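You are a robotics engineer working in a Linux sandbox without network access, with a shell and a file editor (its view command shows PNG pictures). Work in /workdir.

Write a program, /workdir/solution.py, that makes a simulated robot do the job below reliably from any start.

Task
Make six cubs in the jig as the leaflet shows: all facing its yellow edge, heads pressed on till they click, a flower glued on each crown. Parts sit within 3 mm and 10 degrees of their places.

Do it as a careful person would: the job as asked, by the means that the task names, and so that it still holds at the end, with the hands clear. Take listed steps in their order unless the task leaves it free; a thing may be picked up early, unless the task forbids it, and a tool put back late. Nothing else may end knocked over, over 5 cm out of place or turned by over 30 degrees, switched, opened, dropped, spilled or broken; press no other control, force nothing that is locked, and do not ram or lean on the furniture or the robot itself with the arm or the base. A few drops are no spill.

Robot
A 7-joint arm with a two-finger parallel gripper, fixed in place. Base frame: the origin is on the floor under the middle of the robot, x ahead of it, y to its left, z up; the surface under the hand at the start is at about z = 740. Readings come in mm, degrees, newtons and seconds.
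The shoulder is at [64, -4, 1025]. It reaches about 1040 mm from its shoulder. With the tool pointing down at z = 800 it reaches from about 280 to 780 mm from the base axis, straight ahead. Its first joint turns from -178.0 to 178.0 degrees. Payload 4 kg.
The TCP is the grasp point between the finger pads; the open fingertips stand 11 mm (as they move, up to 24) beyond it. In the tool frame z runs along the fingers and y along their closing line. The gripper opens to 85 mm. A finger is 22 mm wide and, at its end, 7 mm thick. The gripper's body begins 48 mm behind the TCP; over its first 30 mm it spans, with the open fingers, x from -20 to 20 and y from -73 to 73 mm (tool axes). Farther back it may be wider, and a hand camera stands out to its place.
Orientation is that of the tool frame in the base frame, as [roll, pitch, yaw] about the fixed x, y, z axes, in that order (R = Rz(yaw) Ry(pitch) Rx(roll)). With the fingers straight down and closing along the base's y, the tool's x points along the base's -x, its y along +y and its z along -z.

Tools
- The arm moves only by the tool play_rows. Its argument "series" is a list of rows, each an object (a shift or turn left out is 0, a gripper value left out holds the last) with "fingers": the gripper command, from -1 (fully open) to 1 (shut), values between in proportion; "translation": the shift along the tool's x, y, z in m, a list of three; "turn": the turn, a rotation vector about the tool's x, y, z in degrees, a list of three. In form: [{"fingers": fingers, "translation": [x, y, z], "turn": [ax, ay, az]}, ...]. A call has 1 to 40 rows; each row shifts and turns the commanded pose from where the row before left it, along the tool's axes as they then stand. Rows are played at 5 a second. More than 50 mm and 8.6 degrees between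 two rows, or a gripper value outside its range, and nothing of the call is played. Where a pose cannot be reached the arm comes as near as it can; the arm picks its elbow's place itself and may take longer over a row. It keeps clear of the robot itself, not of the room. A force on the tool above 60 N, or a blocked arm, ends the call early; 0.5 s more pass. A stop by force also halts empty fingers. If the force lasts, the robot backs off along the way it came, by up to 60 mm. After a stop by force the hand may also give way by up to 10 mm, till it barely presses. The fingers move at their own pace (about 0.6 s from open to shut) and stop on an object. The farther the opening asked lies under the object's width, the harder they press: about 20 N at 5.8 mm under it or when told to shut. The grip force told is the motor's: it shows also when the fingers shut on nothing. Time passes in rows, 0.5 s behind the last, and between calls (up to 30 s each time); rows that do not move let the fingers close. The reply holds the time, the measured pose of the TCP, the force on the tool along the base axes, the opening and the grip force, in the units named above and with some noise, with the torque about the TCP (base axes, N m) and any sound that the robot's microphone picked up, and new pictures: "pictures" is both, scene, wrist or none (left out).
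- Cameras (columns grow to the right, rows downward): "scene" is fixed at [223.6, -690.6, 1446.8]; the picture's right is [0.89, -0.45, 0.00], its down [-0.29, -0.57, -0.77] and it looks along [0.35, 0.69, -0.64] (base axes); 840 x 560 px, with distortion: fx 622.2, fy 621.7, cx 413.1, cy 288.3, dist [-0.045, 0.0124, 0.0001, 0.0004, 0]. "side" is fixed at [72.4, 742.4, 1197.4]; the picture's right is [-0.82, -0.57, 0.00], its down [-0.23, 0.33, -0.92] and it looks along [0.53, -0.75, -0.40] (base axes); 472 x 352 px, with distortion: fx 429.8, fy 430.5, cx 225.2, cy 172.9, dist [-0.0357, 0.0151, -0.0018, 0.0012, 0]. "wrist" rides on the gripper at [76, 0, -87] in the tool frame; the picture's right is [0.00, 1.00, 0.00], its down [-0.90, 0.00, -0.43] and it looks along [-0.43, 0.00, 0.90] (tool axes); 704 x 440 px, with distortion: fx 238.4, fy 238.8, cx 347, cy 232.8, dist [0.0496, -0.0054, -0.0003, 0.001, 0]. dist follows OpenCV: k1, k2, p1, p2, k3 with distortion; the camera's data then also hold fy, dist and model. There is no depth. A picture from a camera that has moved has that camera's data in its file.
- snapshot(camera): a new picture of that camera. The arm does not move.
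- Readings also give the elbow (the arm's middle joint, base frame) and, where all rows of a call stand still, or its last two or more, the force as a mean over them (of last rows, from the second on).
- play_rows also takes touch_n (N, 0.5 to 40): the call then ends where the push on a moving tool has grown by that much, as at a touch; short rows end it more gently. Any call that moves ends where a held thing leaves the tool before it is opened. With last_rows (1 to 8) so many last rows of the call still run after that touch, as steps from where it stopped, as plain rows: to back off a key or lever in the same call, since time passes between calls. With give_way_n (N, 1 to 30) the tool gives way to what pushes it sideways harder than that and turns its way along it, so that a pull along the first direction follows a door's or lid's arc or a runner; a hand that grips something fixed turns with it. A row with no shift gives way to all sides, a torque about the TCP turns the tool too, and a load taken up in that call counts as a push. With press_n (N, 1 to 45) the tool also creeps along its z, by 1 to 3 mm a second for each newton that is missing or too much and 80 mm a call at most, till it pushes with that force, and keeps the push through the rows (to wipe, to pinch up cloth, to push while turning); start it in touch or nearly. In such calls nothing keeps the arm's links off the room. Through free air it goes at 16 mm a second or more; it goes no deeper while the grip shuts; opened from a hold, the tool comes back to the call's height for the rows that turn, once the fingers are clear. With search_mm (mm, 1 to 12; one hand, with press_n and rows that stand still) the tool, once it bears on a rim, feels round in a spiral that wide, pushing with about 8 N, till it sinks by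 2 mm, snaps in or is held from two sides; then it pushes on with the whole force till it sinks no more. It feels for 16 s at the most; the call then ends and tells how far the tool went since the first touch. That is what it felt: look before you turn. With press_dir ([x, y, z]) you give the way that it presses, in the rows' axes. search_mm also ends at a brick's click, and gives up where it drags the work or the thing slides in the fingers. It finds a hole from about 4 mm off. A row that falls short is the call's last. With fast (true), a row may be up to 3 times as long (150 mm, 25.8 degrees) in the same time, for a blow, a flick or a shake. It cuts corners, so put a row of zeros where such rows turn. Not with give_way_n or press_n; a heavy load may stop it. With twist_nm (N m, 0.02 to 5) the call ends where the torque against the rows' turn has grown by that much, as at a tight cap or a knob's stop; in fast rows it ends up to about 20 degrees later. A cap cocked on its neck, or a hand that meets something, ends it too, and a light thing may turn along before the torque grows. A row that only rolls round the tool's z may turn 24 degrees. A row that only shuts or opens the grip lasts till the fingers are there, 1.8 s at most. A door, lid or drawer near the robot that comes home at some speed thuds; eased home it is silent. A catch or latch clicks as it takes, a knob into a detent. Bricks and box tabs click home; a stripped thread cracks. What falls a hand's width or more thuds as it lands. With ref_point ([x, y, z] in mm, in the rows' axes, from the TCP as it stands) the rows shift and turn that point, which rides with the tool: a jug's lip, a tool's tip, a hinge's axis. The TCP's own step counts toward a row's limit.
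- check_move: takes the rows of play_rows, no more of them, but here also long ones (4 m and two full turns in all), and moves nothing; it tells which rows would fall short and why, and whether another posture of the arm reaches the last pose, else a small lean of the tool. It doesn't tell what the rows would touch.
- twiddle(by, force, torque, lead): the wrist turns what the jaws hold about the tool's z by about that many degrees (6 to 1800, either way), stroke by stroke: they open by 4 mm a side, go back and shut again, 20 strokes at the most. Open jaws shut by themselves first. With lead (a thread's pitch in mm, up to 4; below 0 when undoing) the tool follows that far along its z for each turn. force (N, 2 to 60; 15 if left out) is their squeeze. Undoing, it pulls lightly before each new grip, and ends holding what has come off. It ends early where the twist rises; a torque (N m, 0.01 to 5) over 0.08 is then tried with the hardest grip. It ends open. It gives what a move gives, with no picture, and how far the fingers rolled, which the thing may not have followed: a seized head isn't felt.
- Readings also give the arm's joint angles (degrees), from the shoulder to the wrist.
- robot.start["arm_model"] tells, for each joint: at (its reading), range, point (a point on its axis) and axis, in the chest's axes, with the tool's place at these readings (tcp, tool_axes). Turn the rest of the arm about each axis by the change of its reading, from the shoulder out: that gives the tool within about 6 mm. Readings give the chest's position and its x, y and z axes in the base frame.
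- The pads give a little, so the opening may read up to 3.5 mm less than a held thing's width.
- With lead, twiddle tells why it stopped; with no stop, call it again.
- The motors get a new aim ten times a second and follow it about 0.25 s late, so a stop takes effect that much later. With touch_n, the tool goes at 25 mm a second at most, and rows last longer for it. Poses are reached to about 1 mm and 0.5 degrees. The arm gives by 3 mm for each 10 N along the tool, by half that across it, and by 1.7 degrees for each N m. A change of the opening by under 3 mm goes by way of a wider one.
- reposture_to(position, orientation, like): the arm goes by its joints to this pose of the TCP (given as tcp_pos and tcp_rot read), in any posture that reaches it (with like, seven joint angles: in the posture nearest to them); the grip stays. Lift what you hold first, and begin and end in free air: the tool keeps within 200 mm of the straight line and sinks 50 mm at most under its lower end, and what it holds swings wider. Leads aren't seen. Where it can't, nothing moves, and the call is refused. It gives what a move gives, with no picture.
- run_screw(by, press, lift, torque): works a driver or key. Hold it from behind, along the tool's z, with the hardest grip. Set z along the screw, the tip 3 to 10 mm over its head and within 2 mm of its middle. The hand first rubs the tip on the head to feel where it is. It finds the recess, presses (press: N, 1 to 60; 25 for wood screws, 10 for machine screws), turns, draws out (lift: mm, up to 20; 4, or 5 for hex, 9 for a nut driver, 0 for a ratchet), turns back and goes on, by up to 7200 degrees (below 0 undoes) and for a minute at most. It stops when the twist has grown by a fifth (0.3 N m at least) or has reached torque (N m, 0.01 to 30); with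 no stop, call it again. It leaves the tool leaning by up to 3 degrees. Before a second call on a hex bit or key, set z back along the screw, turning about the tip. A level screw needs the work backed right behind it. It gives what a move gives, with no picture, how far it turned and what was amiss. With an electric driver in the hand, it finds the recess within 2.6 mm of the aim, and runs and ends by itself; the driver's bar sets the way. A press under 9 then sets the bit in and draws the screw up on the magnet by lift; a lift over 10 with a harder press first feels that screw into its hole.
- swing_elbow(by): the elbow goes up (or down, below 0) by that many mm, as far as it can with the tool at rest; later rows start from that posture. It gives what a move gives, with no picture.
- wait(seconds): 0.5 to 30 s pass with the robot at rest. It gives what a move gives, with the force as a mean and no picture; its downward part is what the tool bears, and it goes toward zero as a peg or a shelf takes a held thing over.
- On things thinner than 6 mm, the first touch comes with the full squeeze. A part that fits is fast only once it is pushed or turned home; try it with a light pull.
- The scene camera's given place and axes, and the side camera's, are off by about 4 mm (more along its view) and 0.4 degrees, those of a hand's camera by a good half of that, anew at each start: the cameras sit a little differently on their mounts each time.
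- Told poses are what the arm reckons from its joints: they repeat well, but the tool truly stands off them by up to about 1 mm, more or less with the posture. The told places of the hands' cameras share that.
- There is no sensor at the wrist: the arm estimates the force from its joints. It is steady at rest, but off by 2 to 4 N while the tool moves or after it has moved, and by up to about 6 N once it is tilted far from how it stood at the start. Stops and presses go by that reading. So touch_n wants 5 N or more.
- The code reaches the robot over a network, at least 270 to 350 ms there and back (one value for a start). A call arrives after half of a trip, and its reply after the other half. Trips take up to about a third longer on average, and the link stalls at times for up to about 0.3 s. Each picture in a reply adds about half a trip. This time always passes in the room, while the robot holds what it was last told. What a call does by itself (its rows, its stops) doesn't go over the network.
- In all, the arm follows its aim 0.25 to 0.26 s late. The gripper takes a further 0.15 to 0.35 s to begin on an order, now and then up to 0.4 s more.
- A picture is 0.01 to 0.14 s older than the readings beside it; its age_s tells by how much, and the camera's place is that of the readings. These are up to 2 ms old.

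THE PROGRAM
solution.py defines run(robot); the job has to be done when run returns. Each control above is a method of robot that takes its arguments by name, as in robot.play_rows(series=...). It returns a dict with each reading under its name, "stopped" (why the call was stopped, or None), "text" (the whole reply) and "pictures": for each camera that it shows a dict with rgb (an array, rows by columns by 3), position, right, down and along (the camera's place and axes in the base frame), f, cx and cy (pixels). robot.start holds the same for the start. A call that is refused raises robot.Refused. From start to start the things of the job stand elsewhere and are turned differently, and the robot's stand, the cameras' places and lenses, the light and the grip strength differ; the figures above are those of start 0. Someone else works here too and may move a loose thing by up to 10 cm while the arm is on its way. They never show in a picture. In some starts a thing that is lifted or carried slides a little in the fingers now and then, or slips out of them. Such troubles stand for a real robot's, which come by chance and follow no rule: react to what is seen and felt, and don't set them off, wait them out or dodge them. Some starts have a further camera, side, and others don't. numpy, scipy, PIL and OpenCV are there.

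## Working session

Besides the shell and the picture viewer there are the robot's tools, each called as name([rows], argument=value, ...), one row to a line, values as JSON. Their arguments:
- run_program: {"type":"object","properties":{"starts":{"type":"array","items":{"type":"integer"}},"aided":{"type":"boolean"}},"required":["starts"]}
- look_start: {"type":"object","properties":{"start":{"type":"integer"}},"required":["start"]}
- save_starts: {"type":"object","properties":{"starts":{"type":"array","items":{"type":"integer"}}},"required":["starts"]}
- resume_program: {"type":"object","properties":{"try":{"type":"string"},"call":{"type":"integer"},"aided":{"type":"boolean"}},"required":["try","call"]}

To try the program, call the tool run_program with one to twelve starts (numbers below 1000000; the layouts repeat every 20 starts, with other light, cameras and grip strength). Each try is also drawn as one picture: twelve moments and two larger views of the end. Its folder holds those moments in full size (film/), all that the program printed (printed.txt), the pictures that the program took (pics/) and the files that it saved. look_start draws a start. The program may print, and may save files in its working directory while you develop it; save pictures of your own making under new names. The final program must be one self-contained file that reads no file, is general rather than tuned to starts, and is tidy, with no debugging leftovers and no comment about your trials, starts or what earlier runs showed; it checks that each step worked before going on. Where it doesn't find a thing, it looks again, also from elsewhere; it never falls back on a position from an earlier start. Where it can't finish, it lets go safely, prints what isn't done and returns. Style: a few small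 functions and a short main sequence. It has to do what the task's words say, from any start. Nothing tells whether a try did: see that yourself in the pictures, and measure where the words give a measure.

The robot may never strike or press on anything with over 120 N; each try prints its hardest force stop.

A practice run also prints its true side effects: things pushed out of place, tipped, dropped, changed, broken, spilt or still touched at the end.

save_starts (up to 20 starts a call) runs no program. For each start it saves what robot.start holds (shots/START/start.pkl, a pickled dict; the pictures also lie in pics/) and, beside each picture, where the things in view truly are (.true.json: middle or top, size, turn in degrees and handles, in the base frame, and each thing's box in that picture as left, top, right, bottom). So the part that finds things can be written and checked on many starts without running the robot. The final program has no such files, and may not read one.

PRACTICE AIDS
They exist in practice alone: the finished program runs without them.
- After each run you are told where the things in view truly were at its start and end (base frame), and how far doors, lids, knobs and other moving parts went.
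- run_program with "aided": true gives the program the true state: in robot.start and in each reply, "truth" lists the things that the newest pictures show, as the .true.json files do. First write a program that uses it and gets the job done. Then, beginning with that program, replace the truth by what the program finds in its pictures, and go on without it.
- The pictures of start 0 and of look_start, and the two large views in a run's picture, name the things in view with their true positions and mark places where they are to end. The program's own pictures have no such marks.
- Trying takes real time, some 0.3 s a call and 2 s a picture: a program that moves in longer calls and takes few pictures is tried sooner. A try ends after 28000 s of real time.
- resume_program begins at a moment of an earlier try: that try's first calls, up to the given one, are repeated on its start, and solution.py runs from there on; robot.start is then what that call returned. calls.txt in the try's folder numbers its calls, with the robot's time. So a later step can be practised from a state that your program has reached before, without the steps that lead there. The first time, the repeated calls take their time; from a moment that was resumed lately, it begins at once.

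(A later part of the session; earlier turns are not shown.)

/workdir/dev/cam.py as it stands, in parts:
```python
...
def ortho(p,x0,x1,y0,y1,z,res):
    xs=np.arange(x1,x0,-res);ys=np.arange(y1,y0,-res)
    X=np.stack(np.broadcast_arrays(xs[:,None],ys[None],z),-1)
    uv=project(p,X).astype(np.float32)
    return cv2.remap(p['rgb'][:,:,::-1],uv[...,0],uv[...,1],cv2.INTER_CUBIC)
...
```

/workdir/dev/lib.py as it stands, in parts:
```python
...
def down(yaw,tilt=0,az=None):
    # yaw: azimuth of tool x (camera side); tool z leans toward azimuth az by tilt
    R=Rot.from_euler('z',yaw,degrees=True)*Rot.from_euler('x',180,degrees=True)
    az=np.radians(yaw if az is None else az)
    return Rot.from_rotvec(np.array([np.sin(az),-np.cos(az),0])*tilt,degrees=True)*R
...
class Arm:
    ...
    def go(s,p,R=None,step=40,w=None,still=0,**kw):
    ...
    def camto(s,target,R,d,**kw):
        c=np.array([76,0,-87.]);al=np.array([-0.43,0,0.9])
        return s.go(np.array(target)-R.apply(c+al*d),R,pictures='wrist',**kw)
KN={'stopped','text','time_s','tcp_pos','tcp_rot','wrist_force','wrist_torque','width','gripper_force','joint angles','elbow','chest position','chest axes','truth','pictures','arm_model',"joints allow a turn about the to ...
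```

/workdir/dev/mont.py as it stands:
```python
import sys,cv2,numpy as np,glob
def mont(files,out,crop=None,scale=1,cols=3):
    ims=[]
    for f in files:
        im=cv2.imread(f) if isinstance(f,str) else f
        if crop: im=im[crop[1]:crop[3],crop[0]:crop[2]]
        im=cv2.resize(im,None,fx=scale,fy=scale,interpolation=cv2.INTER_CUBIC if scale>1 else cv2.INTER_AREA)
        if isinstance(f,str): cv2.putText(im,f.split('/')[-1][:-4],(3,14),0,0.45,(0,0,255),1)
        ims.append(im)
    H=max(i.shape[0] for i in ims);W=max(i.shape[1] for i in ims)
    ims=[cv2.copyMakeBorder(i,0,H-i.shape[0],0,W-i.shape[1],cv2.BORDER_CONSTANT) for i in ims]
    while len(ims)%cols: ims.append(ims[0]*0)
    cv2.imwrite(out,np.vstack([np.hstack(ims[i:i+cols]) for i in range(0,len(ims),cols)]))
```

```bash
cd /workdir
cat > solution.py <<'EOF'
import sys; sys.path.insert(0,'/workdir/dev')
from lib import *
import cv2, json
from cam import ortho
def run(robot):
    a=Arm(robot); log=[]
    def rec(tag,**k):
        p=a.r['pictures']['wrist']; log.append(dict(tag=tag,pic=p,tcp_pos=a.r['tcp_pos'],tcp_rot=a.r['tcp_rot'],width=a.r['width'],truth=a.r['truth'],**k))
    a.r=robot.reposture_to(position=[470,-420,1000],orientation=[180,0,0],like=[-45,30,0,70,0,80,45])
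    for x,t,ys in ((470,0,(-420,-140,140,420)),(620,20,(420,140,-140,-420))):
        for y in ys:
            a.go([x,y,1000],down(0,t),step=49,still=2,pictures='wrist'); rec('survey')
    best=[]
    for l in log[1:3]+log[5:7]:
        im=ortho(l['pic'],500,700,-250,300,757,1).astype(float)
        m=((im[...,0]-im[...,2])/(im.sum(2)+10)>0.12)&(im[...,1]>im[...,2]*1.1)&(im[...,0]>im[...,1]*1.2)&(im[...,0]>70)
        i,j=np.nonzero(m); best+=list(zip(700-i,300-j))
    best=np.array(best);J=(np.percentile(best,5,axis=0)+np.percentile(best,95,axis=0))/2;print('jig',J)
    a.go([*J,940],down(-45),step=49)
    for yaw in (-90,0,90):
        R=down(yaw); a.go(np.array([*J,850])-R.apply([20,0,0]),R,still=2,pictures='wrist'); rec('jig')
    a.go([*J,930],down(45),step=49)
    T=robot.start['truth']; 
    for kind,n in (('body',4),('head',4),('flower',3)):
        for t in [t for t in a.r['truth']+T if kind in t['name']][:n]:
            c=np.array(t['centre']); az=np.degrees(np.arctan2(c[1],c[0]-60)); r=np.hypot(c[0]-60,c[1])
            tilt=float(np.clip((r-620)/7,0,35)); R=down(az,max(tilt,10))
            a.go(np.array([c[0],c[1],1010])-R.apply([76,0,-87])-Rot.from_euler('z',az,degrees=True).apply([tilt*2,0,0]),R,w=85,step=49,still=2,pictures='wrist'); rec('high',t=t)
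            if r<670 and c[0]<700:
                yaw=t['yaw'] if kind!='flower' else az+30
                yaw=(yaw-az+90)%180-90+az
                a.go([c[0],c[1],900],down(yaw),w={'body':24,'head':50,'flower':32}[kind],step=49)
                a.go([c[0],c[1],c[2]+55],down(yaw),still=2,pictures='wrist'); rec('hover',t=t)
                a.go([c[0],c[1],920],down(yaw))
    pickle.dump(log,open('log.pkl','wb'))
EOF
```

```text
(no output)
```

run_program(starts=[1,9,6,28,19,34], aided=true)

```text
start 1: the program ran to its end; ended at 87 s after 34 calls; force stops 0; side effects: none; picture: runs/013_start1/film.png
truly, at the start (base frame, mm): large cub body middle [807.0, 148.0, 755.0], turned 54.0 degrees; large flower middle [714.0, -148.0, 748.0], turned -82.0 degrees; large cub body middle [719.0, 60.0, 755.0], turned 48.0 degrees; large cub body middle [664.0, 294.0, 755.0], turned 42.0 degrees; large flower middle [734.0, 118.0, 744.0], turned -62.0 degrees; large cub body middle [484.0, 56.0, 755.0], turned -142.0 degrees; large flower middle [786.0, 50.0, 744.0], turned 10.0 degrees; large cub body middle [547.0, 200.0, 759.0], turned 178.0 degrees; large flower middle [646.0, -120.0, 744.0], turned 14.0 degrees; large cub body middle [438.0, 122.0, 755.0], turned 51.0 degrees; large flower middle [791.0, -115.0, 744.0], turned -170.0 degrees; large cub head middle [388.0, -427.0, 754.0], turned 51.0 degrees; large cub head middle [781.0, -482.0, 754.0], turned 47.0 degrees; large cub head middle [517.0, -564.0, 754.0], turned -94.0 degrees; large cub head middle [548.0, -432.0, 758.0], turned 106.0 degrees; large cub head middle [649.0, -412.0, 758.0], turned -160.0 degrees
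truly, at the end (base frame, mm): large cub body middle [807.0, 148.0, 755.0], turned 54.0 degrees; large flower middle [714.0, -148.0, 748.0], turned -82.0 degrees; large cub body middle [719.0, 60.0, 755.0], turned 48.0 degrees; large flower middle [761.0, -69.0, 744.0], turned -122.0 degrees; large cub body middle [664.0, 294.0, 755.0], turned 42.0 degrees; large flower middle [734.0, 118.0, 744.0], turned -62.0 degrees; large cub body middle [484.0, 56.0, 755.0], turned -142.0 degrees; large flower middle [786.0, 50.0, 744.0], turned 10.0 degrees; large cub body middle [547.0, 200.0, 759.0], turned 178.0 degrees; large flower middle [646.0, -120.0, 744.0], turned 14.0 degrees; large cub body middle [438.0, 122.0, 755.0], turned 51.0 degrees; large flower middle [791.0, -115.0, 744.0], turned -170.0 degrees; large cub head middle [388.0, -427.0, 754.0], turned 51.0 degrees; large cub head middle [781.0, -482.0, 754.0], turned 47.0 degrees; large cub head middle [517.0, -564.0, 754.0], turned -94.0 degrees; large cub head middle [548.0, -432.0, 758.0], turned 106.0 degrees
 24] None {}
go [484.  56. 810.] 52.4 [484.2, 56.4, 810.4] [179.9, 0.0, 37.9] F [0.0, -0.6, -0.1] w 24.1 0.0 q [0, 35, -10, 108, 9, 37, 21] None {'mean force': [-0.05, -0.32, 0.15]}
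go [484.  56. 920.] 54.1 [483.9, 55.7, 919.3] [179.9, -0.1, 37.9] F [-1.3, -1.1, 0.3] w 24.1 0.0 q [-1, 24, -12, 101, 6, 55, 24] None {}
go [ 351.6 -379.6  911.1] 57.7 [352.1, -380.3, 911.7] [179.9, -9.9, -52.4] F [-0.8, 0.4, -0.9] w 85.3 0.2 q [-41, 24, 16, 103, -10, 43, 9] None {'mean force': [-0.76, -0.14, -0.2]}
go [ 388. -427.  900.] 60.6 [388.3, -426.9, 900.0] [-179.8, -0.1, -129.1] F [-1.4, -1.4, 1.7] w 50.3 0.0 q [-33, 40, 33, 80, -23, 65, -58] None {}
go [ 388. -427.  809.] 62.5 [387.8, -426.4, 808.8] [179.9, 0.3, -128.9] F [-0.2, -0.9, 1.2] w 50.3 0.1 q [-35, 47, 30, 85, -27, 54, -54] None {'mean force': [-0.29, -0.74, 1.24]}
go [ 388. -427.  920.] 64.2 [388.5, -427.1, 920.8] [-180.0, -0.2, -128.9] F [-0.9, -0.1, -0.2] w 50.3 0.1 q [-33, 39, 34, 78, -22, 68, -59] None {}
go [ 712.5 -436.2  895.1] 68.0 [712.6, -436.0, 894.8] [180.0, -35.2, -34.0] F [-3.4, 3.1, -0.4] w 85.3 0.1 q [-31, 50, 5, 66, -7, 28, 4] None {'mean force': [-3.33, 2.22, 0.1]}
go [ 466.1 -501.1  906.2] 70.6 [466.4, -502.2, 906.6] [179.8, -15.0, -50.7] F [-1.3, -1.2, 0.9] w 85.3 0.1 q [-46, 41, 9, 73, -8, 50, 6] None {'mean force': [-2.16, -0.35, 0.95]}
go [ 496.5 -386.4  911.1] 72.5 [496.9, -385.7, 911.2] [180.0, -10.1, -41.6] F [-1.7, -0.7, 0.6] w 85.3 0.0 q [-37, 36, 7, 81, -5, 52, 4] None {'mean force': [-1.64, -0.48, 0.68]}
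go [ 548. -432.  900.] 74.5 [548.6, -432.6, 899.9] [-179.9, 0.3, -73.9] F [-1.0, 0.0, 1.4] w 50.3 0.0 q [-36, 55, 15, 45, -12, 80, -26] None {}
go [ 548. -432.  813.] 76.3 [546.8, -432.3, 812.9] [180.0, -0.2, -73.8] F [-0.5, -0.9, -0.1] w 50.3 0.1 q [-36, 59, 14, 54, -13, 68, -25] None {'mean force': [-0.57, -1.14, -0.12]}
go [ 548. -432.  920.] 78.7 [549.0, -431.6, 919.3] [179.8, 0.0, -74.3] F [-0.1, -0.7, 0.5] w 50.3 0.1 q [-36, 54, 15, 43, -12, 83, -27] None {}
go [ 641.7 -131.6  911.1] 82.2 [641.1, -131.8, 912.2] [-179.9, -10.2, -12.9] F [-1.6, -0.6, 0.3] w 85.3 0.0 q [-12, 38, 1, 78, -1, 53, 0] None {'mean force': [-1.65, -0.68, 1.04]}
go [657.1 104.5 911.1] 84.6 [655.7, 104.8, 911.5] [179.8, -10.0, 9.9] F [-0.5, -0.1, 1.0] w 85.3 0.2 q [7, 39, -4, 75, 3, 54, -2] None {'mean force': [-0.51, -0.6, 1.25]}
go [705.2  44.4 906. ] 86.4 [705.2, 44.4, 905.4] [180.0, -15.3, 4.3] F [-1.4, -0.5, 1.3] w 85.3 0.0 q [2, 42, -3, 73, 2, 49, -1] None {'mean force': [-1.26, -0.35, 1.08]}

start 9: the program ran to its end; ended at 97 s after 40 calls; force stops 0; side effects: none; picture: runs/013_start9/film.png
truly, at the start (base frame, mm): large cub body middle [715.0, 274.0, 755.0], turned -117.0 degrees; large flower middle [717.0, -17.0, 748.0], turned -60.0 degrees; large cub body middle [593.0, 29.0, 755.0], turned 135.0 degrees; large flower middle [746.0, 59.0, 744.0], turned -35.0 degrees; large cub body middle [743.0, 116.0, 755.0], turned -54.0 degrees; large flower middle [737.0, -175.0, 748.0], turned -113.0 degrees; large cub body middle [646.0, 301.0, 755.0], turned -38.0 degrees; large flower middle [646.0, -54.0, 744.0], turned 171.0 degrees; large cub body middle [438.0, 161.0, 755.0], turned 72.0 degrees; large flower middle [482.0, -142.0, 744.0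], turned -4.0 degrees; large cub body middle [520.0, 26.0, 755.0], turned -162.0 degrees; large flower middle [791.0, -67.0, 744.0], turned 72.0 degrees; large cub head middle [585.0, -342.0, 758.0], turned 115.0 degrees; large cub head middle [430.0, -497.0, 754.0], turned 16.0 degrees; large cub head middle [398.0, -140.0, 754.0], turned -72.0 degrees; large cub head middle [670.0, -348.0, 758.0], turned -32.0 degrees
truly, at the end (base frame, mm): large cub body middle [715.0, 274.0, 755.0], turned -117.0 degrees; large flower middle [717.0, -17.0, 748.0], turned -60.0 degrees; large cub body middle [593.0, 29.0, 755.0], turned 135.0 degrees; large flower middle [746.0, 59.0, 744.0], turned -35.0 degrees; large cub body middle [743.0, 116.0, 755.0], turned -54.0 degrees; large flower middle [737.0, -175.0, 748.0], turned -113.0 degrees; large cub body middle [646.0, 301.0, 755.0], turned -38.0 degrees; large flower middle [646.0, -54.0, 744.0], turned 171.0 degrees; large cub body middle [438.0, 161.0, 755.0], turned 72.0 degrees; large flower middle [482.0, -142.0, 744.0], turned -4.0 degrees; large cub body middle [520.0, 26.0, 755.0], turned -162.0 degrees; large flower middle [791.0, -67.0, 744.0], turned 72.0 degrees; large cub head middle [585.0, -342.0, 758.0], turned 115.0 degrees; large cub head middle [430.0, -497.0, 754.0], turned 16.0 degrees; large cub head middle [398.0, -140.0, 754.0], turned -72.0 degrees; large cub head middle [670.0, -348.0, 758.0], turned -32.0 degrees
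 2] None {'mean force': [-0.18, 0.36, -1.22]}
go [ 585. -342.  900.] 66.7 [585.5, -341.2, 899.6] [179.9, 0.2, -64.8] F [-0.7, 0.7, -0.1] w 50.4 0.1 q [-27, 50, 13, 55, -10, 75, -25] None {}
go [ 585. -342.  813.] 68.5 [584.6, -342.3, 812.9] [-179.9, 0.0, -65.1] F [-0.7, 1.0, -1.3] w 50.4 0.2 q [-27, 55, 12, 62, -11, 63, -25] None {'mean force': [-0.01, 0.68, -1.57]}
go [ 585. -342.  920.] 70.1 [585.3, -341.7, 920.2] [-179.9, -0.1, -65.1] F [0.6, -0.9, -0.7] w 50.4 0.0 q [-27, 49, 13, 53, -10, 77, -26] None {}
go [ 394.3 -449.1  911.1] 72.3 [394.7, -449.9, 911.9] [-179.9, -10.0, -53.2] F [-0.4, -0.5, -0.8] w 85.1 0.0 q [-48, 33, 8, 86, -6, 50, 5] None {'mean force': [0.02, -0.26, -0.64]}
go [ 430. -497.  900.] 75.0 [429.4, -497.3, 899.8] [-179.8, 0.1, 16.1] F [-0.8, 0.4, -0.2] w 50.4 0.0 q [-56, 49, -7, 56, 5, 73, 66] None {}
go [ 430. -497.  809.] 76.8 [430.7, -497.4, 808.4] [179.8, 0.2, 16.0] F [0.1, -0.1, 1.3] w 50.4 0.0 q [-56, 55, -6, 63, 6, 61, 65] None {'mean force': [-0.19, -0.72, 1.05]}
go [ 430. -497.  920.] 78.5 [429.7, -496.7, 920.6] [179.9, -0.3, 15.9] F [-0.8, -2.4, -1.8] w 50.4 0.1 q [-56, 48, -7, 55, 5, 76, 66] None {}
go [ 342.8 -117.1  911.1] 81.5 [342.2, -117.2, 911.4] [179.8, -9.9, -22.3] F [-0.4, -2.3, -0.8] w 85.1 0.1 q [-22, 4, 0, 131, 0, 33, 0] None {'mean force': [-0.27, -1.65, -1.32]}
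go [ 398. -140.  900.] 83.8 [398.3, -140.0, 900.2] [179.9, 0.1, -72.4] F [-1.0, -0.4, -1.2] w 50.4 0.0 q [-15, 18, 9, 114, -4, 47, -45] None {}
go [ 398. -140.  809.] 85.6 [397.5, -139.9, 808.5] [179.8, 0.2, -71.7] F [-2.0, -2.6, -0.3] w 50.4 0.1 q [-17, 29, 7, 120, -7, 30, -41] None {'mean force': [-2.03, -2.31, -0.2]}
go [ 398. -140.  920.] 87.2 [397.6, -140.3, 920.9] [-179.7, -0.3, -72.0] F [0.9, -1.4, -1.6] w 50.4 0.0 q [-14, 16, 10, 112, -3, 50, -45] None {}
go [ 600.3 -308.3  909.3] 89.6 [600.1, -308.6, 907.9] [180.0, -11.7, -29.7] F [-1.0, -0.1, -0.1] w 85.1 0.1 q [-29, 40, 0, 74, 0, 53, 0] None {'mean force': [-1.33, -0.22, -0.03]}
go [646.7 -15.2 911.1] 92.4 [646.9, -14.4, 911.4] [180.0, -10.1, -1.4] F [-0.4, -0.5, -0.3] w 85.1 0.0 q [-4, 37, -5, 80, 4, 52, -3] None {'mean force': [-1.07, -0.17, -0.1]}
go [667.   52.2 911.1] 94.1 [667.5, 52.1, 911.4] [-179.5, -9.7, 4.7] F [0.7, -1.3, 0.6] w 85.1 0.0 q [0, 40, -7, 74, 5, 55, -3] None {'mean force': [0.44, -0.39, 0.3]}
go [ 659.5 -155.   909.8] 96.5 [659.5, -155.6, 910.9] [179.7, -11.5, -14.4] F [0.5, 1.2, -1.4] w 85.1 0.1 q [-16, 40, -3, 74, 3, 53, -2] None {'mean force': [0.49, 0.77, -1.63]}

start 6: the program ran to its end; ended at 132 s after 52 calls; force stops 0; side effects: none; picture: runs/013_start6/film.png
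truly, at the start (base frame, mm): large cub body middle [454.0, 52.0, 755.0], turned 165.0 degrees; large flower middle [445.0, 180.0, 744.0], turned 136.0 degrees; large cub body middle [383.0, 387.0, 755.0], turned 148.0 degrees; large flower middle [398.0, 93.0, 744.0], turned -148.0 degrees; large cub body middle [761.0, 322.0, 755.0], turned -168.0 degrees; large flower middle [781.0, 27.0, 744.0], turned 15.0 degrees; large cub body middle [363.0, 197.0, 755.0], turned -129.0 degrees; large flower middle [692.0, -22.0, 748.0], turned 160.0 degrees; large cub body middle [656.0, 255.0, 759.0], turned 50.0 degrees; large flower middle [649.0, 166.0, 744.0], turned -99.0 degrees; large cub body middle [743.0, 374.0, 755.0], turned -67.0 degrees; large flower middle [741.0, 228.0, 744.0], turned -173.0 degrees; large cub head middle [483.0, -356.0, 754.0], turned -81.0 degrees; large cub head middle [665.0, -159.0, 758.0], turned -69.0 degrees; large cub head middle [579.0, -144.0, 758.0], turned -137.0 degrees; large cub head middle [653.0, -225.0, 758.0], turned 83.0 degrees
truly, at the end (base frame, mm): large cub body middle [454.0, 52.0, 755.0], turned 165.0 degrees; large flower middle [445.0, 180.0, 744.0], turned 136.0 degrees; large cub body middle [383.0, 387.0, 755.0], turned 148.0 degrees; large flower middle [398.0, 93.0, 744.0], turned -148.0 degrees; large cub body middle [761.0, 322.0, 755.0], turned -168.0 degrees; large flower middle [781.0, 27.0, 744.0], turned 15.0 degrees; large cub body middle [264.0, 193.0, 755.0], turned -129.0 degrees; large flower middle [692.0, -22.0, 748.0], turned 160.0 degrees; large cub body middle [656.0, 255.0, 759.0], turned 50.0 degrees; large flower middle [649.0, 166.0, 744.0], turned -99.0 degrees; large cub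 body middle [743.0, 374.0, 755.0], turned -67.0 degrees; large flower middle [741.0, 228.0, 744.0], turned -173.0 degrees; large cub head middle [483.0, -356.0, 754.0], turned -81.0 degrees; large cub head middle [665.0, -159.0, 758.0], turned -69.0 degrees; large cub head middle [579.0, -144.0, 758.0], turned -137.0 degrees; large cub head middle [653.0, -225.0, 758.0], turned 83.0 degrees
9. -144.  900.] 95.4 [578.4, -143.9, 900.2] [-179.7, -0.3, 43.1] F [-0.4, 0.2, 0.7] w 49.9 0.0 q [-27, 40, -20, 78, 13, 63, 48] None {}
go [ 579. -144.  813.] 97.2 [579.4, -144.5, 812.1] [179.8, 0.0, 42.9] F [-0.6, 1.1, 1.2] w 49.9 0.0 q [-25, 46, -17, 84, 16, 51, 45] None {'mean force': [-0.55, 0.67, 1.09]}
go [ 579. -144.  920.] 99.5 [579.1, -143.6, 920.0] [179.8, 0.0, 42.9] F [-1.9, 0.1, 0.8] w 49.9 0.2 q [-26, 38, -19, 77, 13, 66, 48] None {}
go [ 593.3 -202.4  911.1] 102.5 [593.7, -202.8, 911.5] [179.9, -9.8, -20.9] F [-0.9, 2.0, 1.1] w 85.2 0.0 q [-22, 35, -2, 83, 2, 51, -1] None {'mean force': [-0.71, 2.05, 1.2]}
go [ 653. -225.  900.] 106.3 [653.3, -224.4, 900.8] [-179.9, 0.3, -96.8] F [0.6, 1.3, -0.1] w 49.9 0.1 q [-14, 51, 16, 53, -13, 76, -68] None {}
go [ 653. -225.  813.] 108.2 [652.3, -225.3, 812.3] [-179.9, -0.3, -96.8] F [-0.5, 0.3, 0.9] w 49.9 0.1 q [-14, 56, 15, 60, -14, 65, -67] None {'mean force': [-0.51, 0.9, 0.56]}
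go [ 653. -225.  920.] 110.6 [653.7, -225.2, 919.4] [179.9, 0.3, -97.3] F [0.6, -1.1, 0.8] w 49.9 0.0 q [-14, 51, 16, 50, -13, 80, -69] None {}
go [390.9 154.7 911.1] 115.7 [390.3, 154.4, 910.7] [-179.9, -9.8, 25.1] F [-0.8, 0.5, -0.1] w 85.2 0.1 q [9, 13, -18, 122, 7, 35, -7] None {'mean force': [-0.52, 0.4, 0.1]}
go [445. 180. 900.] 117.5 [445.4, 179.4, 899.7] [180.0, 0.0, 55.1] F [-0.2, 0.1, 0.7] w 32.4 0.2 q [8, 27, -23, 102, 13, 52, 17] None {}
go [445. 180. 799.] 119.4 [444.6, 180.3, 799.4] [180.0, 0.0, 54.9] F [-0.8, -0.8, 1.6] w 32.4 0.0 q [12, 37, -18, 109, 19, 36, 12] None {'mean force': [-0.7, 0.05, 1.06]}
go [445. 180. 920.] 121.2 [445.1, 180.3, 921.0] [179.6, 0.0, 55.4] F [-0.5, 0.7, 0.4] w 32.4 0.0 q [8, 25, -24, 101, 12, 55, 18] None {}
go [340.4  77.2 911.1] 123.6 [339.6, 77.6, 910.0] [-179.9, -9.9, 15.1] F [-0.7, 1.3, 1.0] w 85.2 0.1 q [0, 3, -16, 133, 1, 33, -2] None {'mean force': [-1.17, 0.8, 1.53]}
go [398.  93. 900.] 125.5 [398.2, 92.9, 899.8] [-179.8, 0.1, 45.3] F [-0.9, -0.6, 1.7] w 32.4 0.1 q [0, 18, -19, 115, 8, 46, 21] None {}
go [398.  93. 799.] 127.3 [398.6, 92.7, 799.6] [179.8, -0.1, 45.5] F [-0.2, 1.4, -1.7] w 32.4 0.0 q [3, 31, -15, 123, 17, 27, 13] None {'mean force': [-0.49, 0.62, -1.5]}
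go [398.  93. 920.] 129.2 [397.9, 92.9, 920.0] [179.8, -0.2, 45.5] F [-0.5, 0.4, 1.3] w 32.4 0.1 q [-2, 16, -22, 114, 8, 50, 21] None {}
go [700.3  24.  906.7] 131.8 [700.6, 23.7, 905.3] [180.0, -14.2, 2.3] F [-1.0, 0.3, 0.2] w 85.2 0.1 q [-1, 42, -6, 73, 5, 50, -3] None {'mean force': [-0.28, 0.29, 0.18]}

start 28: the program ran to its end; ended at 135 s after 52 calls; force stops 0; side effects: none; picture: runs/013_start28/film.png
truly, at the start (base frame, mm): large cub body middle [525.0, 261.0, 759.0], turned 110.0 degrees; large flower middle [647.0, -29.0, 744.0], turned 9.0 degrees; large cub body middle [677.0, 170.0, 755.0], turned 131.0 degrees; large flower middle [661.0, -94.0, 744.0], turned -84.0 degrees; large cub body middle [660.0, 398.0, 755.0], turned -174.0 degrees; large flower middle [428.0, -15.0, 744.0], turned 174.0 degrees; large cub body middle [612.0, 145.0, 755.0], turned 163.0 degrees; large flower middle [488.0, -22.0, 744.0], turned -75.0 degrees; large cub body middle [463.0, 247.0, 759.0], turned 116.0 degrees; large flower middle [767.0, 168.0, 744.0], turned -149.0 degrees; large cub body middle [609.0, 409.0, 755.0], turned -80.0 degrees; large flower middle [788.0, -107.0, 744.0], turned -164.0 degrees; large cub head middle [396.0, -327.0, 754.0], turned -35.0 degrees; large cub head middle [815.0, -339.0, 754.0], turned -91.0 degrees; large cub head middle [662.0, -188.0, 758.0], turned -134.0 degrees; large cub head middle [407.0, -126.0, 754.0], turned 75.0 degrees
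truly, at the end (base frame, mm): large cub body middle [525.0, 261.0, 759.0], turned 110.0 degrees; large flower middle [647.0, -29.0, 744.0], turned 9.0 degrees; large cub body middle [677.0, 170.0, 755.0], turned 131.0 degrees; large flower middle [661.0, -94.0, 744.0], turned -84.0 degrees; large cub body middle [660.0, 398.0, 755.0], turned -174.0 degrees; large flower middle [428.0, -15.0, 744.0], turned 174.0 degrees; large cub body middle [612.0, 145.0, 755.0], turned 163.0 degrees; large flower middle [488.0, -22.0, 744.0], turned -75.0 degrees; large cub body middle [463.0, 247.0, 759.0], turned 116.0 degrees; large flower middle [767.0, 168.0, 744.0], turned -149.0 degrees; large cub body middle [609.0, 409.0, 755.0], turned -80.0 degrees; large flower middle [788.0, -107.0, 744.0], turned -164.0 degrees; large cub head middle [396.0, -327.0, 754.0], turned -35.0 degrees; large cub head middle [815.0, -339.0, 754.0], turned -91.0 degrees; large cub head middle [662.0, -188.0, 758.0], turned -134.0 degrees; large cub head middle [407.0, -126.0, 754.0], turned 75.0 degrees
] 100.9 [351.6, -105.6, 912.0] [-180.0, -9.9, -19.9] F [-1.1, 1.2, 0.2] w 85.2 0.1 q [-18, 5, 1, 130, 0, 33, 0] None {'mean force': [-1.03, 1.18, 0.16]}
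go [ 407. -126.  900.] 104.2 [407.3, -125.7, 899.5] [179.8, 0.0, -105.2] F [-0.2, 1.1, -0.4] w 50.4 0.1 q [-6, 19, 17, 113, -7, 47, -77] None {}
go [ 407. -126.  809.] 106.1 [407.0, -126.5, 808.9] [179.8, 0.0, -105.0] F [-0.6, 0.5, -0.8] w 50.4 0.1 q [-11, 30, 12, 119, -11, 31, -73] None {'mean force': [-0.22, 0.57, -1.35]}
go [ 407. -126.  920.] 107.9 [406.3, -125.8, 920.3] [-179.6, 0.0, -105.0] F [1.1, 2.5, -0.2] w 50.4 0.1 q [-6, 17, 16, 112, -6, 51, -78] None {}
go [587.3 -26.1 911.1] 111.9 [587.2, -26.0, 910.9] [-179.9, -9.7, -3.1] F [1.0, 1.0, -0.6] w 85.2 0.2 q [-9, 30, -9, 92, 6, 47, -5] None {'mean force': [0.94, 1.33, -0.29]}
go [647. -29. 900.] 113.9 [646.9, -28.9, 899.8] [179.7, 0.1, 27.6] F [0.9, 0.5, 1.0] w 31.6 0.0 q [-11, 45, -17, 66, 13, 69, 21] None {}
go [647. -29. 799.] 115.8 [647.7, -28.6, 799.3] [-179.9, -0.2, 26.9] F [-0.2, 1.9, -0.5] w 31.6 0.1 q [-10, 52, -15, 72, 14, 56, 19] None {'mean force': [-0.02, 2.03, -0.88]}
go [647. -29. 920.] 117.7 [646.0, -28.7, 920.1] [-179.8, 0.1, 27.4] F [-0.4, 1.1, 0.3] w 31.6 0.2 q [-11, 44, -17, 64, 12, 72, 22] None {}
go [602.  -84.8 911.1] 120.0 [602.3, -84.8, 911.6] [179.8, -10.3, -9.1] F [-1.1, 1.3, 0.1] w 85.2 0.1 q [-14, 32, -8, 88, 6, 48, -5] None {'mean force': [-0.69, 1.21, -0.22]}
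go [661. -94. 900.] 122.3 [661.7, -93.6, 899.1] [-179.7, 0.1, 21.2] F [-0.8, 0.0, 0.6] w 31.6 0.1 q [-15, 48, -14, 60, 11, 72, 23] None {}
go [661. -94. 799.] 124.2 [661.0, -94.3, 799.1] [179.9, 0.0, 21.2] F [0.4, 1.8, 0.4] w 31.6 0.0 q [-16, 55, -14, 67, 14, 59, 21] None {'mean force': [0.57, 1.6, -0.02]}
go [661. -94. 920.] 126.1 [660.7, -94.3, 919.9] [179.9, -0.1, 21.2] F [-0.5, 1.7, -1.7] w 31.6 0.0 q [-15, 47, -15, 58, 12, 74, 23] None {}
go [368.3 -12.6 911.1] 128.9 [368.4, -12.2, 911.9] [179.8, -9.8, -2.3] F [0.7, 1.9, 0.6] w 85.2 0.1 q [-16, 5, -15, 130, 3, 34, -3] None {'mean force': [-0.07, 1.87, 0.28]}
go [428. -15. 900.] 131.3 [428.5, -14.9, 899.5] [180.0, -0.1, 27.4] F [-1.0, 0.6, -0.9] w 31.9 0.1 q [-18, 20, -20, 113, 9, 47, 20] None {}
go [428. -15. 799.] 133.2 [428.0, -14.2, 799.2] [-179.9, -0.1, 27.8] F [-1.2, 1.4, -0.1] w 31.9 0.0 q [-13, 32, -15, 119, 16, 29, 14] None {'mean force': [-0.51, 1.21, -0.55]}
go [428. -15. 920.] 135.0 [427.4, -15.5, 920.9] [179.9, -0.2, 27.9] F [0.3, -0.1, -0.9] w 31.9 0.0 q [-19, 18, -20, 111, 8, 51, 21] None {}

start 19: the program ran to its end; ended at 127 s after 52 calls; force stops 0; side effects: none; picture: runs/013_start19/film.png
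truly, at the start (base frame, mm): large cub body middle [369.0, 279.0, 755.0], turned -163.0 degrees; large flower middle [652.0, 250.0, 744.0], turned -107.0 degrees; large cub body middle [668.0, 354.0, 759.0], turned -33.0 degrees; large flower middle [648.0, 199.0, 744.0], turned 127.0 degrees; large cub body middle [441.0, 524.0, 755.0], turned -35.0 degrees; large flower middle [735.0, 222.0, 748.0], turned 14.0 degrees; large cub body middle [557.0, 341.0, 759.0], turned -156.0 degrees; large flower middle [654.0, 94.0, 744.0], turned 76.0 degrees; large cub body middle [363.0, 345.0, 755.0], turned -127.0 degrees; large flower middle [737.0, 330.0, 744.0], turned -31.0 degrees; large cub body middle [814.0, 386.0, 755.0], turned -11.0 degrees; large flower middle [785.0, 238.0, 744.0], turned -68.0 degrees; large cub head middle [525.0, -296.0, 754.0], turned 132.0 degrees; large cub head middle [375.0, -22.0, 754.0], turned 12.0 degrees; large cub head middle [563.0, -138.0, 758.0], turned -84.0 degrees; large cub head middle [593.0, -55.0, 758.0], turned 120.0 degrees
truly, at the end (base frame, mm): large cub body middle [369.0, 279.0, 755.0], turned -163.0 degrees; large flower middle [652.0, 250.0, 744.0], turned -107.0 degrees; large cub body middle [668.0, 354.0, 759.0], turned -33.0 degrees; large flower middle [648.0, 199.0, 744.0], turned 127.0 degrees; large cub body middle [441.0, 524.0, 755.0], turned -35.0 degrees; large flower middle [735.0, 222.0, 748.0], turned 14.0 degrees; large cub body middle [557.0, 341.0, 759.0], turned -156.0 degrees; large flower middle [654.0, 94.0, 744.0], turned 76.0 degrees; large cub body middle [363.0, 345.0, 755.0], turned -127.0 degrees; large flower middle [737.0, 330.0, 744.0], turned -31.0 degrees; large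 cub body middle [814.0, 386.0, 755.0], turned -11.0 degrees; large flower middle [785.0, 238.0, 744.0], turned -68.0 degrees; large cub head middle [525.0, -296.0, 754.0], turned 132.0 degrees; large cub head middle [375.0, -22.0, 754.0], turned 12.0 degrees; large cub head middle [563.0, -138.0, 758.0], turned -84.0 degrees; large cub head middle [606.0, -138.0, 758.0], turned 119.0 degrees
-138.  900.] 94.7 [563.6, -138.6, 900.5] [179.6, 0.2, -84.1] F [-1.7, -0.3, -0.5] w 50.4 0.0 q [-7, 36, 13, 83, -9, 61, -61] None {}
go [ 563. -138.  813.] 96.5 [562.4, -137.8, 812.0] [-179.8, 0.0, -83.9] F [-0.7, -0.6, 0.6] w 50.4 0.1 q [-8, 43, 12, 89, -11, 48, -59] None {'mean force': [-0.66, -0.76, 0.28]}
go [ 563. -138.  920.] 98.1 [563.4, -137.8, 920.9] [-179.7, -0.1, -83.9] F [1.1, 0.0, -0.3] w 50.4 0.1 q [-7, 34, 14, 82, -8, 63, -61] None {}
go [533.6 -48.9 911.1] 101.4 [534.1, -48.5, 911.0] [179.8, -9.8, -6.0] F [-1.5, -0.3, 0.8] w 85.2 0.1 q [-10, 24, -6, 102, 4, 42, -4] None {'mean force': [-1.5, -0.25, 0.5]}
go [593. -55. 900.] 103.7 [593.1, -54.9, 899.4] [180.0, 0.0, -60.2] F [0.1, -0.5, 1.1] w 50.4 0.1 q [-2, 37, 6, 80, -4, 62, -50] None {}
go [593. -55. 813.] 105.6 [592.4, -54.7, 812.9] [-179.9, -0.1, -60.1] F [-0.6, -0.2, 1.4] w 50.4 0.1 q [-2, 44, 6, 85, -5, 49, -49] None {'mean force': [0.03, -0.35, 1.26]}
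go [593. -55. 920.] 107.2 [593.5, -55.6, 920.8] [179.9, 0.0, -59.6] F [-0.3, -0.1, -0.6] w 50.4 0.1 q [-1, 36, 7, 78, -4, 65, -49] None {}
go [591.  224.2 911.1] 110.7 [591.9, 224.8, 911.2] [-179.7, -10.0, 22.8] F [-0.8, -0.2, 0.9] w 85.2 0.0 q [14, 36, -13, 82, 10, 52, -7] None {'mean force': [-1.0, 0.32, 0.61]}
go [652. 250. 900.] 113.0 [651.7, 249.2, 899.8] [179.9, 0.1, 52.8] F [-1.7, -0.2, 0.0] w 32.4 0.1 q [15, 54, -18, 49, 15, 78, 22] None {}
go [652. 250. 799.] 114.8 [651.5, 250.6, 798.2] [179.9, 0.1, 52.7] F [-0.5, 0.4, 0.0] w 32.4 0.0 q [15, 60, -19, 56, 18, 65, 19] None {'mean force': [-0.62, 0.3, -0.65]}
go [652. 250. 920.] 116.6 [652.3, 249.2, 920.0] [-179.6, -0.2, 53.2] F [-0.3, 0.1, 0.2] w 32.4 0.1 q [15, 53, -20, 46, 16, 81, 22] None {}
go [591.2 179.8 911.1] 118.8 [591.0, 180.4, 911.8] [179.9, -10.0, 18.6] F [-0.6, -0.2, 0.3] w 85.2 0.0 q [10, 34, -13, 85, 10, 50, -8] None {'mean force': [-0.65, 0.3, 0.36]}
go [648. 199. 900.] 120.7 [648.1, 199.2, 900.3] [179.8, 0.3, 48.7] F [-0.6, -0.8, -0.4] w 31.9 0.0 q [10, 51, -19, 56, 15, 75, 21] None {}
go [648. 199. 799.] 122.6 [648.3, 199.4, 798.4] [-179.9, -0.2, 48.6] F [-0.8, 0.0, 0.8] w 31.9 0.1 q [10, 57, -18, 63, 17, 61, 19] None {'mean force': [-0.96, 0.01, 0.15]}
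go [648. 199. 920.] 124.4 [647.3, 199.2, 919.8] [-179.8, -0.3, 48.6] F [-0.5, -0.5, 0.5] w 31.9 0.1 q [10, 49, -19, 55, 14, 77, 22] None {}
go [658.6 196.9 908.2] 126.6 [659.2, 196.4, 908.6] [179.8, -12.8, 18.3] F [-0.9, 0.7, 0.9] w 85.2 0.1 q [10, 42, -13, 73, 12, 53, -8] None {'mean force': [-0.79, 0.62, 0.6]}

start 34: the program ran to its end; ended at 130 s after 52 calls; force stops 0; side effects: none; picture: runs/013_start34/film.png
truly, at the start (base frame, mm): large cub body middle [747.0, 183.0, 755.0], turned 0.0 degrees; large flower middle [395.0, 122.0, 744.0], turned 114.0 degrees; large cub body middle [391.0, -64.0, 755.0], turned -45.0 degrees; large flower middle [698.0, -74.0, 748.0], turned 92.0 degrees; large cub body middle [651.0, 297.0, 755.0], turned -11.0 degrees; large flower middle [481.0, 95.0, 744.0], turned 164.0 degrees; large cub body middle [580.0, 280.0, 755.0], turned -134.0 degrees; large flower middle [656.0, -143.0, 744.0], turned 159.0 degrees; large cub body middle [743.0, 63.0, 755.0], turned -153.0 degrees; large flower middle [465.0, -103.0, 744.0], turned -126.0 degrees; large cub body middle [574.0, 79.0, 759.0], turned 96.0 degrees; large flower middle [765.0, -263.0, 744.0], turned 159.0 degrees; large cub head middle [419.0, -413.0, 754.0], turned 30.0 degrees; large cub head middle [616.0, -287.0, 758.0], turned -67.0 degrees; large cub head middle [807.0, -460.0, 754.0], turned -161.0 degrees; large cub head middle [476.0, -230.0, 754.0], turned -128.0 degrees
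truly, at the end (base frame, mm): large cub body middle [747.0, 183.0, 755.0], turned 0.0 degrees; large flower middle [395.0, 122.0, 744.0], turned 114.0 degrees; large cub body middle [391.0, -64.0, 755.0], turned -45.0 degrees; large flower middle [698.0, -74.0, 748.0], turned 92.0 degrees; large cub body middle [651.0, 297.0, 755.0], turned -11.0 degrees; large flower middle [481.0, 95.0, 744.0], turned 164.0 degrees; large cub body middle [580.0, 280.0, 755.0], turned -134.0 degrees; large flower middle [656.0, -143.0, 744.0], turned 159.0 degrees; large cub body middle [743.0, 63.0, 755.0], turned -153.0 degrees; large flower middle [465.0, -103.0, 744.0], turned -126.0 degrees; large cub body middle [574.0, 79.0, 759.0], turned 96.0 degrees; large flower middle [765.0, -263.0, 744.0], turned 159.0 degrees; large cub head middle [419.0, -413.0, 754.0], turned 30.0 degrees; large cub head middle [616.0, -287.0, 758.0], turned -67.0 degrees; large cub head middle [807.0, -460.0, 754.0], turned -161.0 degrees; large cub head middle [476.0, -230.0, 754.0], turned -128.0 degrees
3]}
go [ 423.7 -201.1  911.1] 98.1 [424.2, -201.0, 912.7] [179.9, -9.9, -28.9] F [1.7, 0.8, -0.6] w 85.2 0.1 q [-27, 17, 2, 113, -1, 38, 1] None {'mean force': [0.9, 0.88, -0.39]}
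go [ 476. -230.  900.] 101.3 [476.1, -230.4, 899.4] [-179.8, -0.2, 52.4] F [-3.2, 2.0, -0.6] w 50.5 0.1 q [-41, 32, -18, 92, 11, 56, 71] None {}
go [ 476. -230.  809.] 103.2 [475.8, -230.6, 809.5] [-180.0, 0.3, 51.7] F [-0.4, 0.8, 0.1] w 50.5 0.1 q [-39, 40, -15, 98, 15, 43, 67] None {'mean force': [-0.35, 0.47, -0.27]}
go [ 476. -230.  920.] 104.8 [475.6, -229.6, 920.7] [179.6, -0.3, 52.1] F [-0.3, -0.4, -0.8] w 50.5 0.0 q [-41, 30, -18, 91, 10, 59, 71] None {}
go [338.9 101.6 911.1] 107.8 [339.2, 102.0, 911.8] [-179.9, -9.5, 20.0] F [0.7, -0.8, -0.3] w 85.2 0.1 q [5, 4, -14, 132, 2, 34, -1] None {'mean force': [0.15, -0.77, -0.14]}
go [395. 122. 900.] 109.6 [395.8, 121.5, 900.3] [-179.9, 0.0, 50.0] F [-0.4, -1.1, -0.1] w 32.5 0.0 q [5, 19, -18, 115, 8, 47, 22] None {}
go [395. 122. 799.] 111.4 [395.2, 122.3, 798.6] [180.0, -0.1, 49.8] F [-0.7, 1.9, 0.5] w 32.5 0.1 q [10, 31, -13, 122, 14, 27, 15] None {'mean force': [-0.4, 2.13, 0.1]}
go [395. 122. 920.] 113.2 [394.6, 122.3, 920.7] [179.9, -0.3, 49.8] F [-0.3, 0.3, -1.8] w 32.5 0.0 q [4, 16, -19, 113, 7, 50, 22] None {}
go [632.3 -66.4 911.1] 116.1 [633.1, -65.5, 910.3] [180.0, -10.1, -6.1] F [-1.0, -0.2, -1.4] w 85.2 0.0 q [-6, 35, 0, 82, 0, 51, 0] None {'mean force': [-1.21, -0.22, -1.04]}
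go [698. -74. 900.] 117.9 [698.4, -74.5, 901.1] [180.0, 0.3, 23.5] F [-1.3, 1.6, -0.4] w 32.5 0.1 q [-9, 53, -6, 48, 5, 78, 27] None {}
go [698. -74. 803.] 119.8 [697.9, -73.9, 802.0] [-179.8, 0.0, 23.3] F [-1.1, 0.4, 1.1] w 32.5 0.1 q [-9, 58, -6, 56, 5, 64, 26] None {'mean force': [-0.95, 0.49, 0.86]}
go [698. -74. 920.] 121.4 [697.3, -73.0, 919.8] [179.9, 0.0, 23.3] F [1.3, 1.0, -0.2] w 32.5 0.1 q [-8, 52, -6, 48, 5, 79, 27] None {}
go [422.7  81.9 911.1] 124.2 [423.5, 82.4, 910.5] [-180.0, -10.3, 12.6] F [-1.0, 0.7, 0.3] w 84.8 0.1 q [5, 13, -8, 121, 3, 35, -3] None {'mean force': [-0.59, 0.94, -0.06]}
go [481.  95. 900.] 126.0 [481.2, 94.5, 899.0] [180.0, 0.3, 42.7] F [-0.6, -1.1, 0.3] w 32.5 0.0 q [2, 27, -13, 101, 8, 52, 22] None {}
go [481.  95. 799.] 127.9 [480.5, 95.5, 799.5] [179.9, 0.2, 42.5] F [1.2, 1.0, -0.3] w 32.5 0.0 q [5, 37, -11, 107, 11, 36, 19] None {'mean force': [1.22, 1.05, -0.4]}
go [481.  95. 920.] 129.8 [481.2, 94.7, 920.3] [180.0, -0.4, 43.0] F [-1.0, -0.1, -0.2] w 32.5 0.0 q [1, 25, -14, 100, 7, 55, 23] None {}
```

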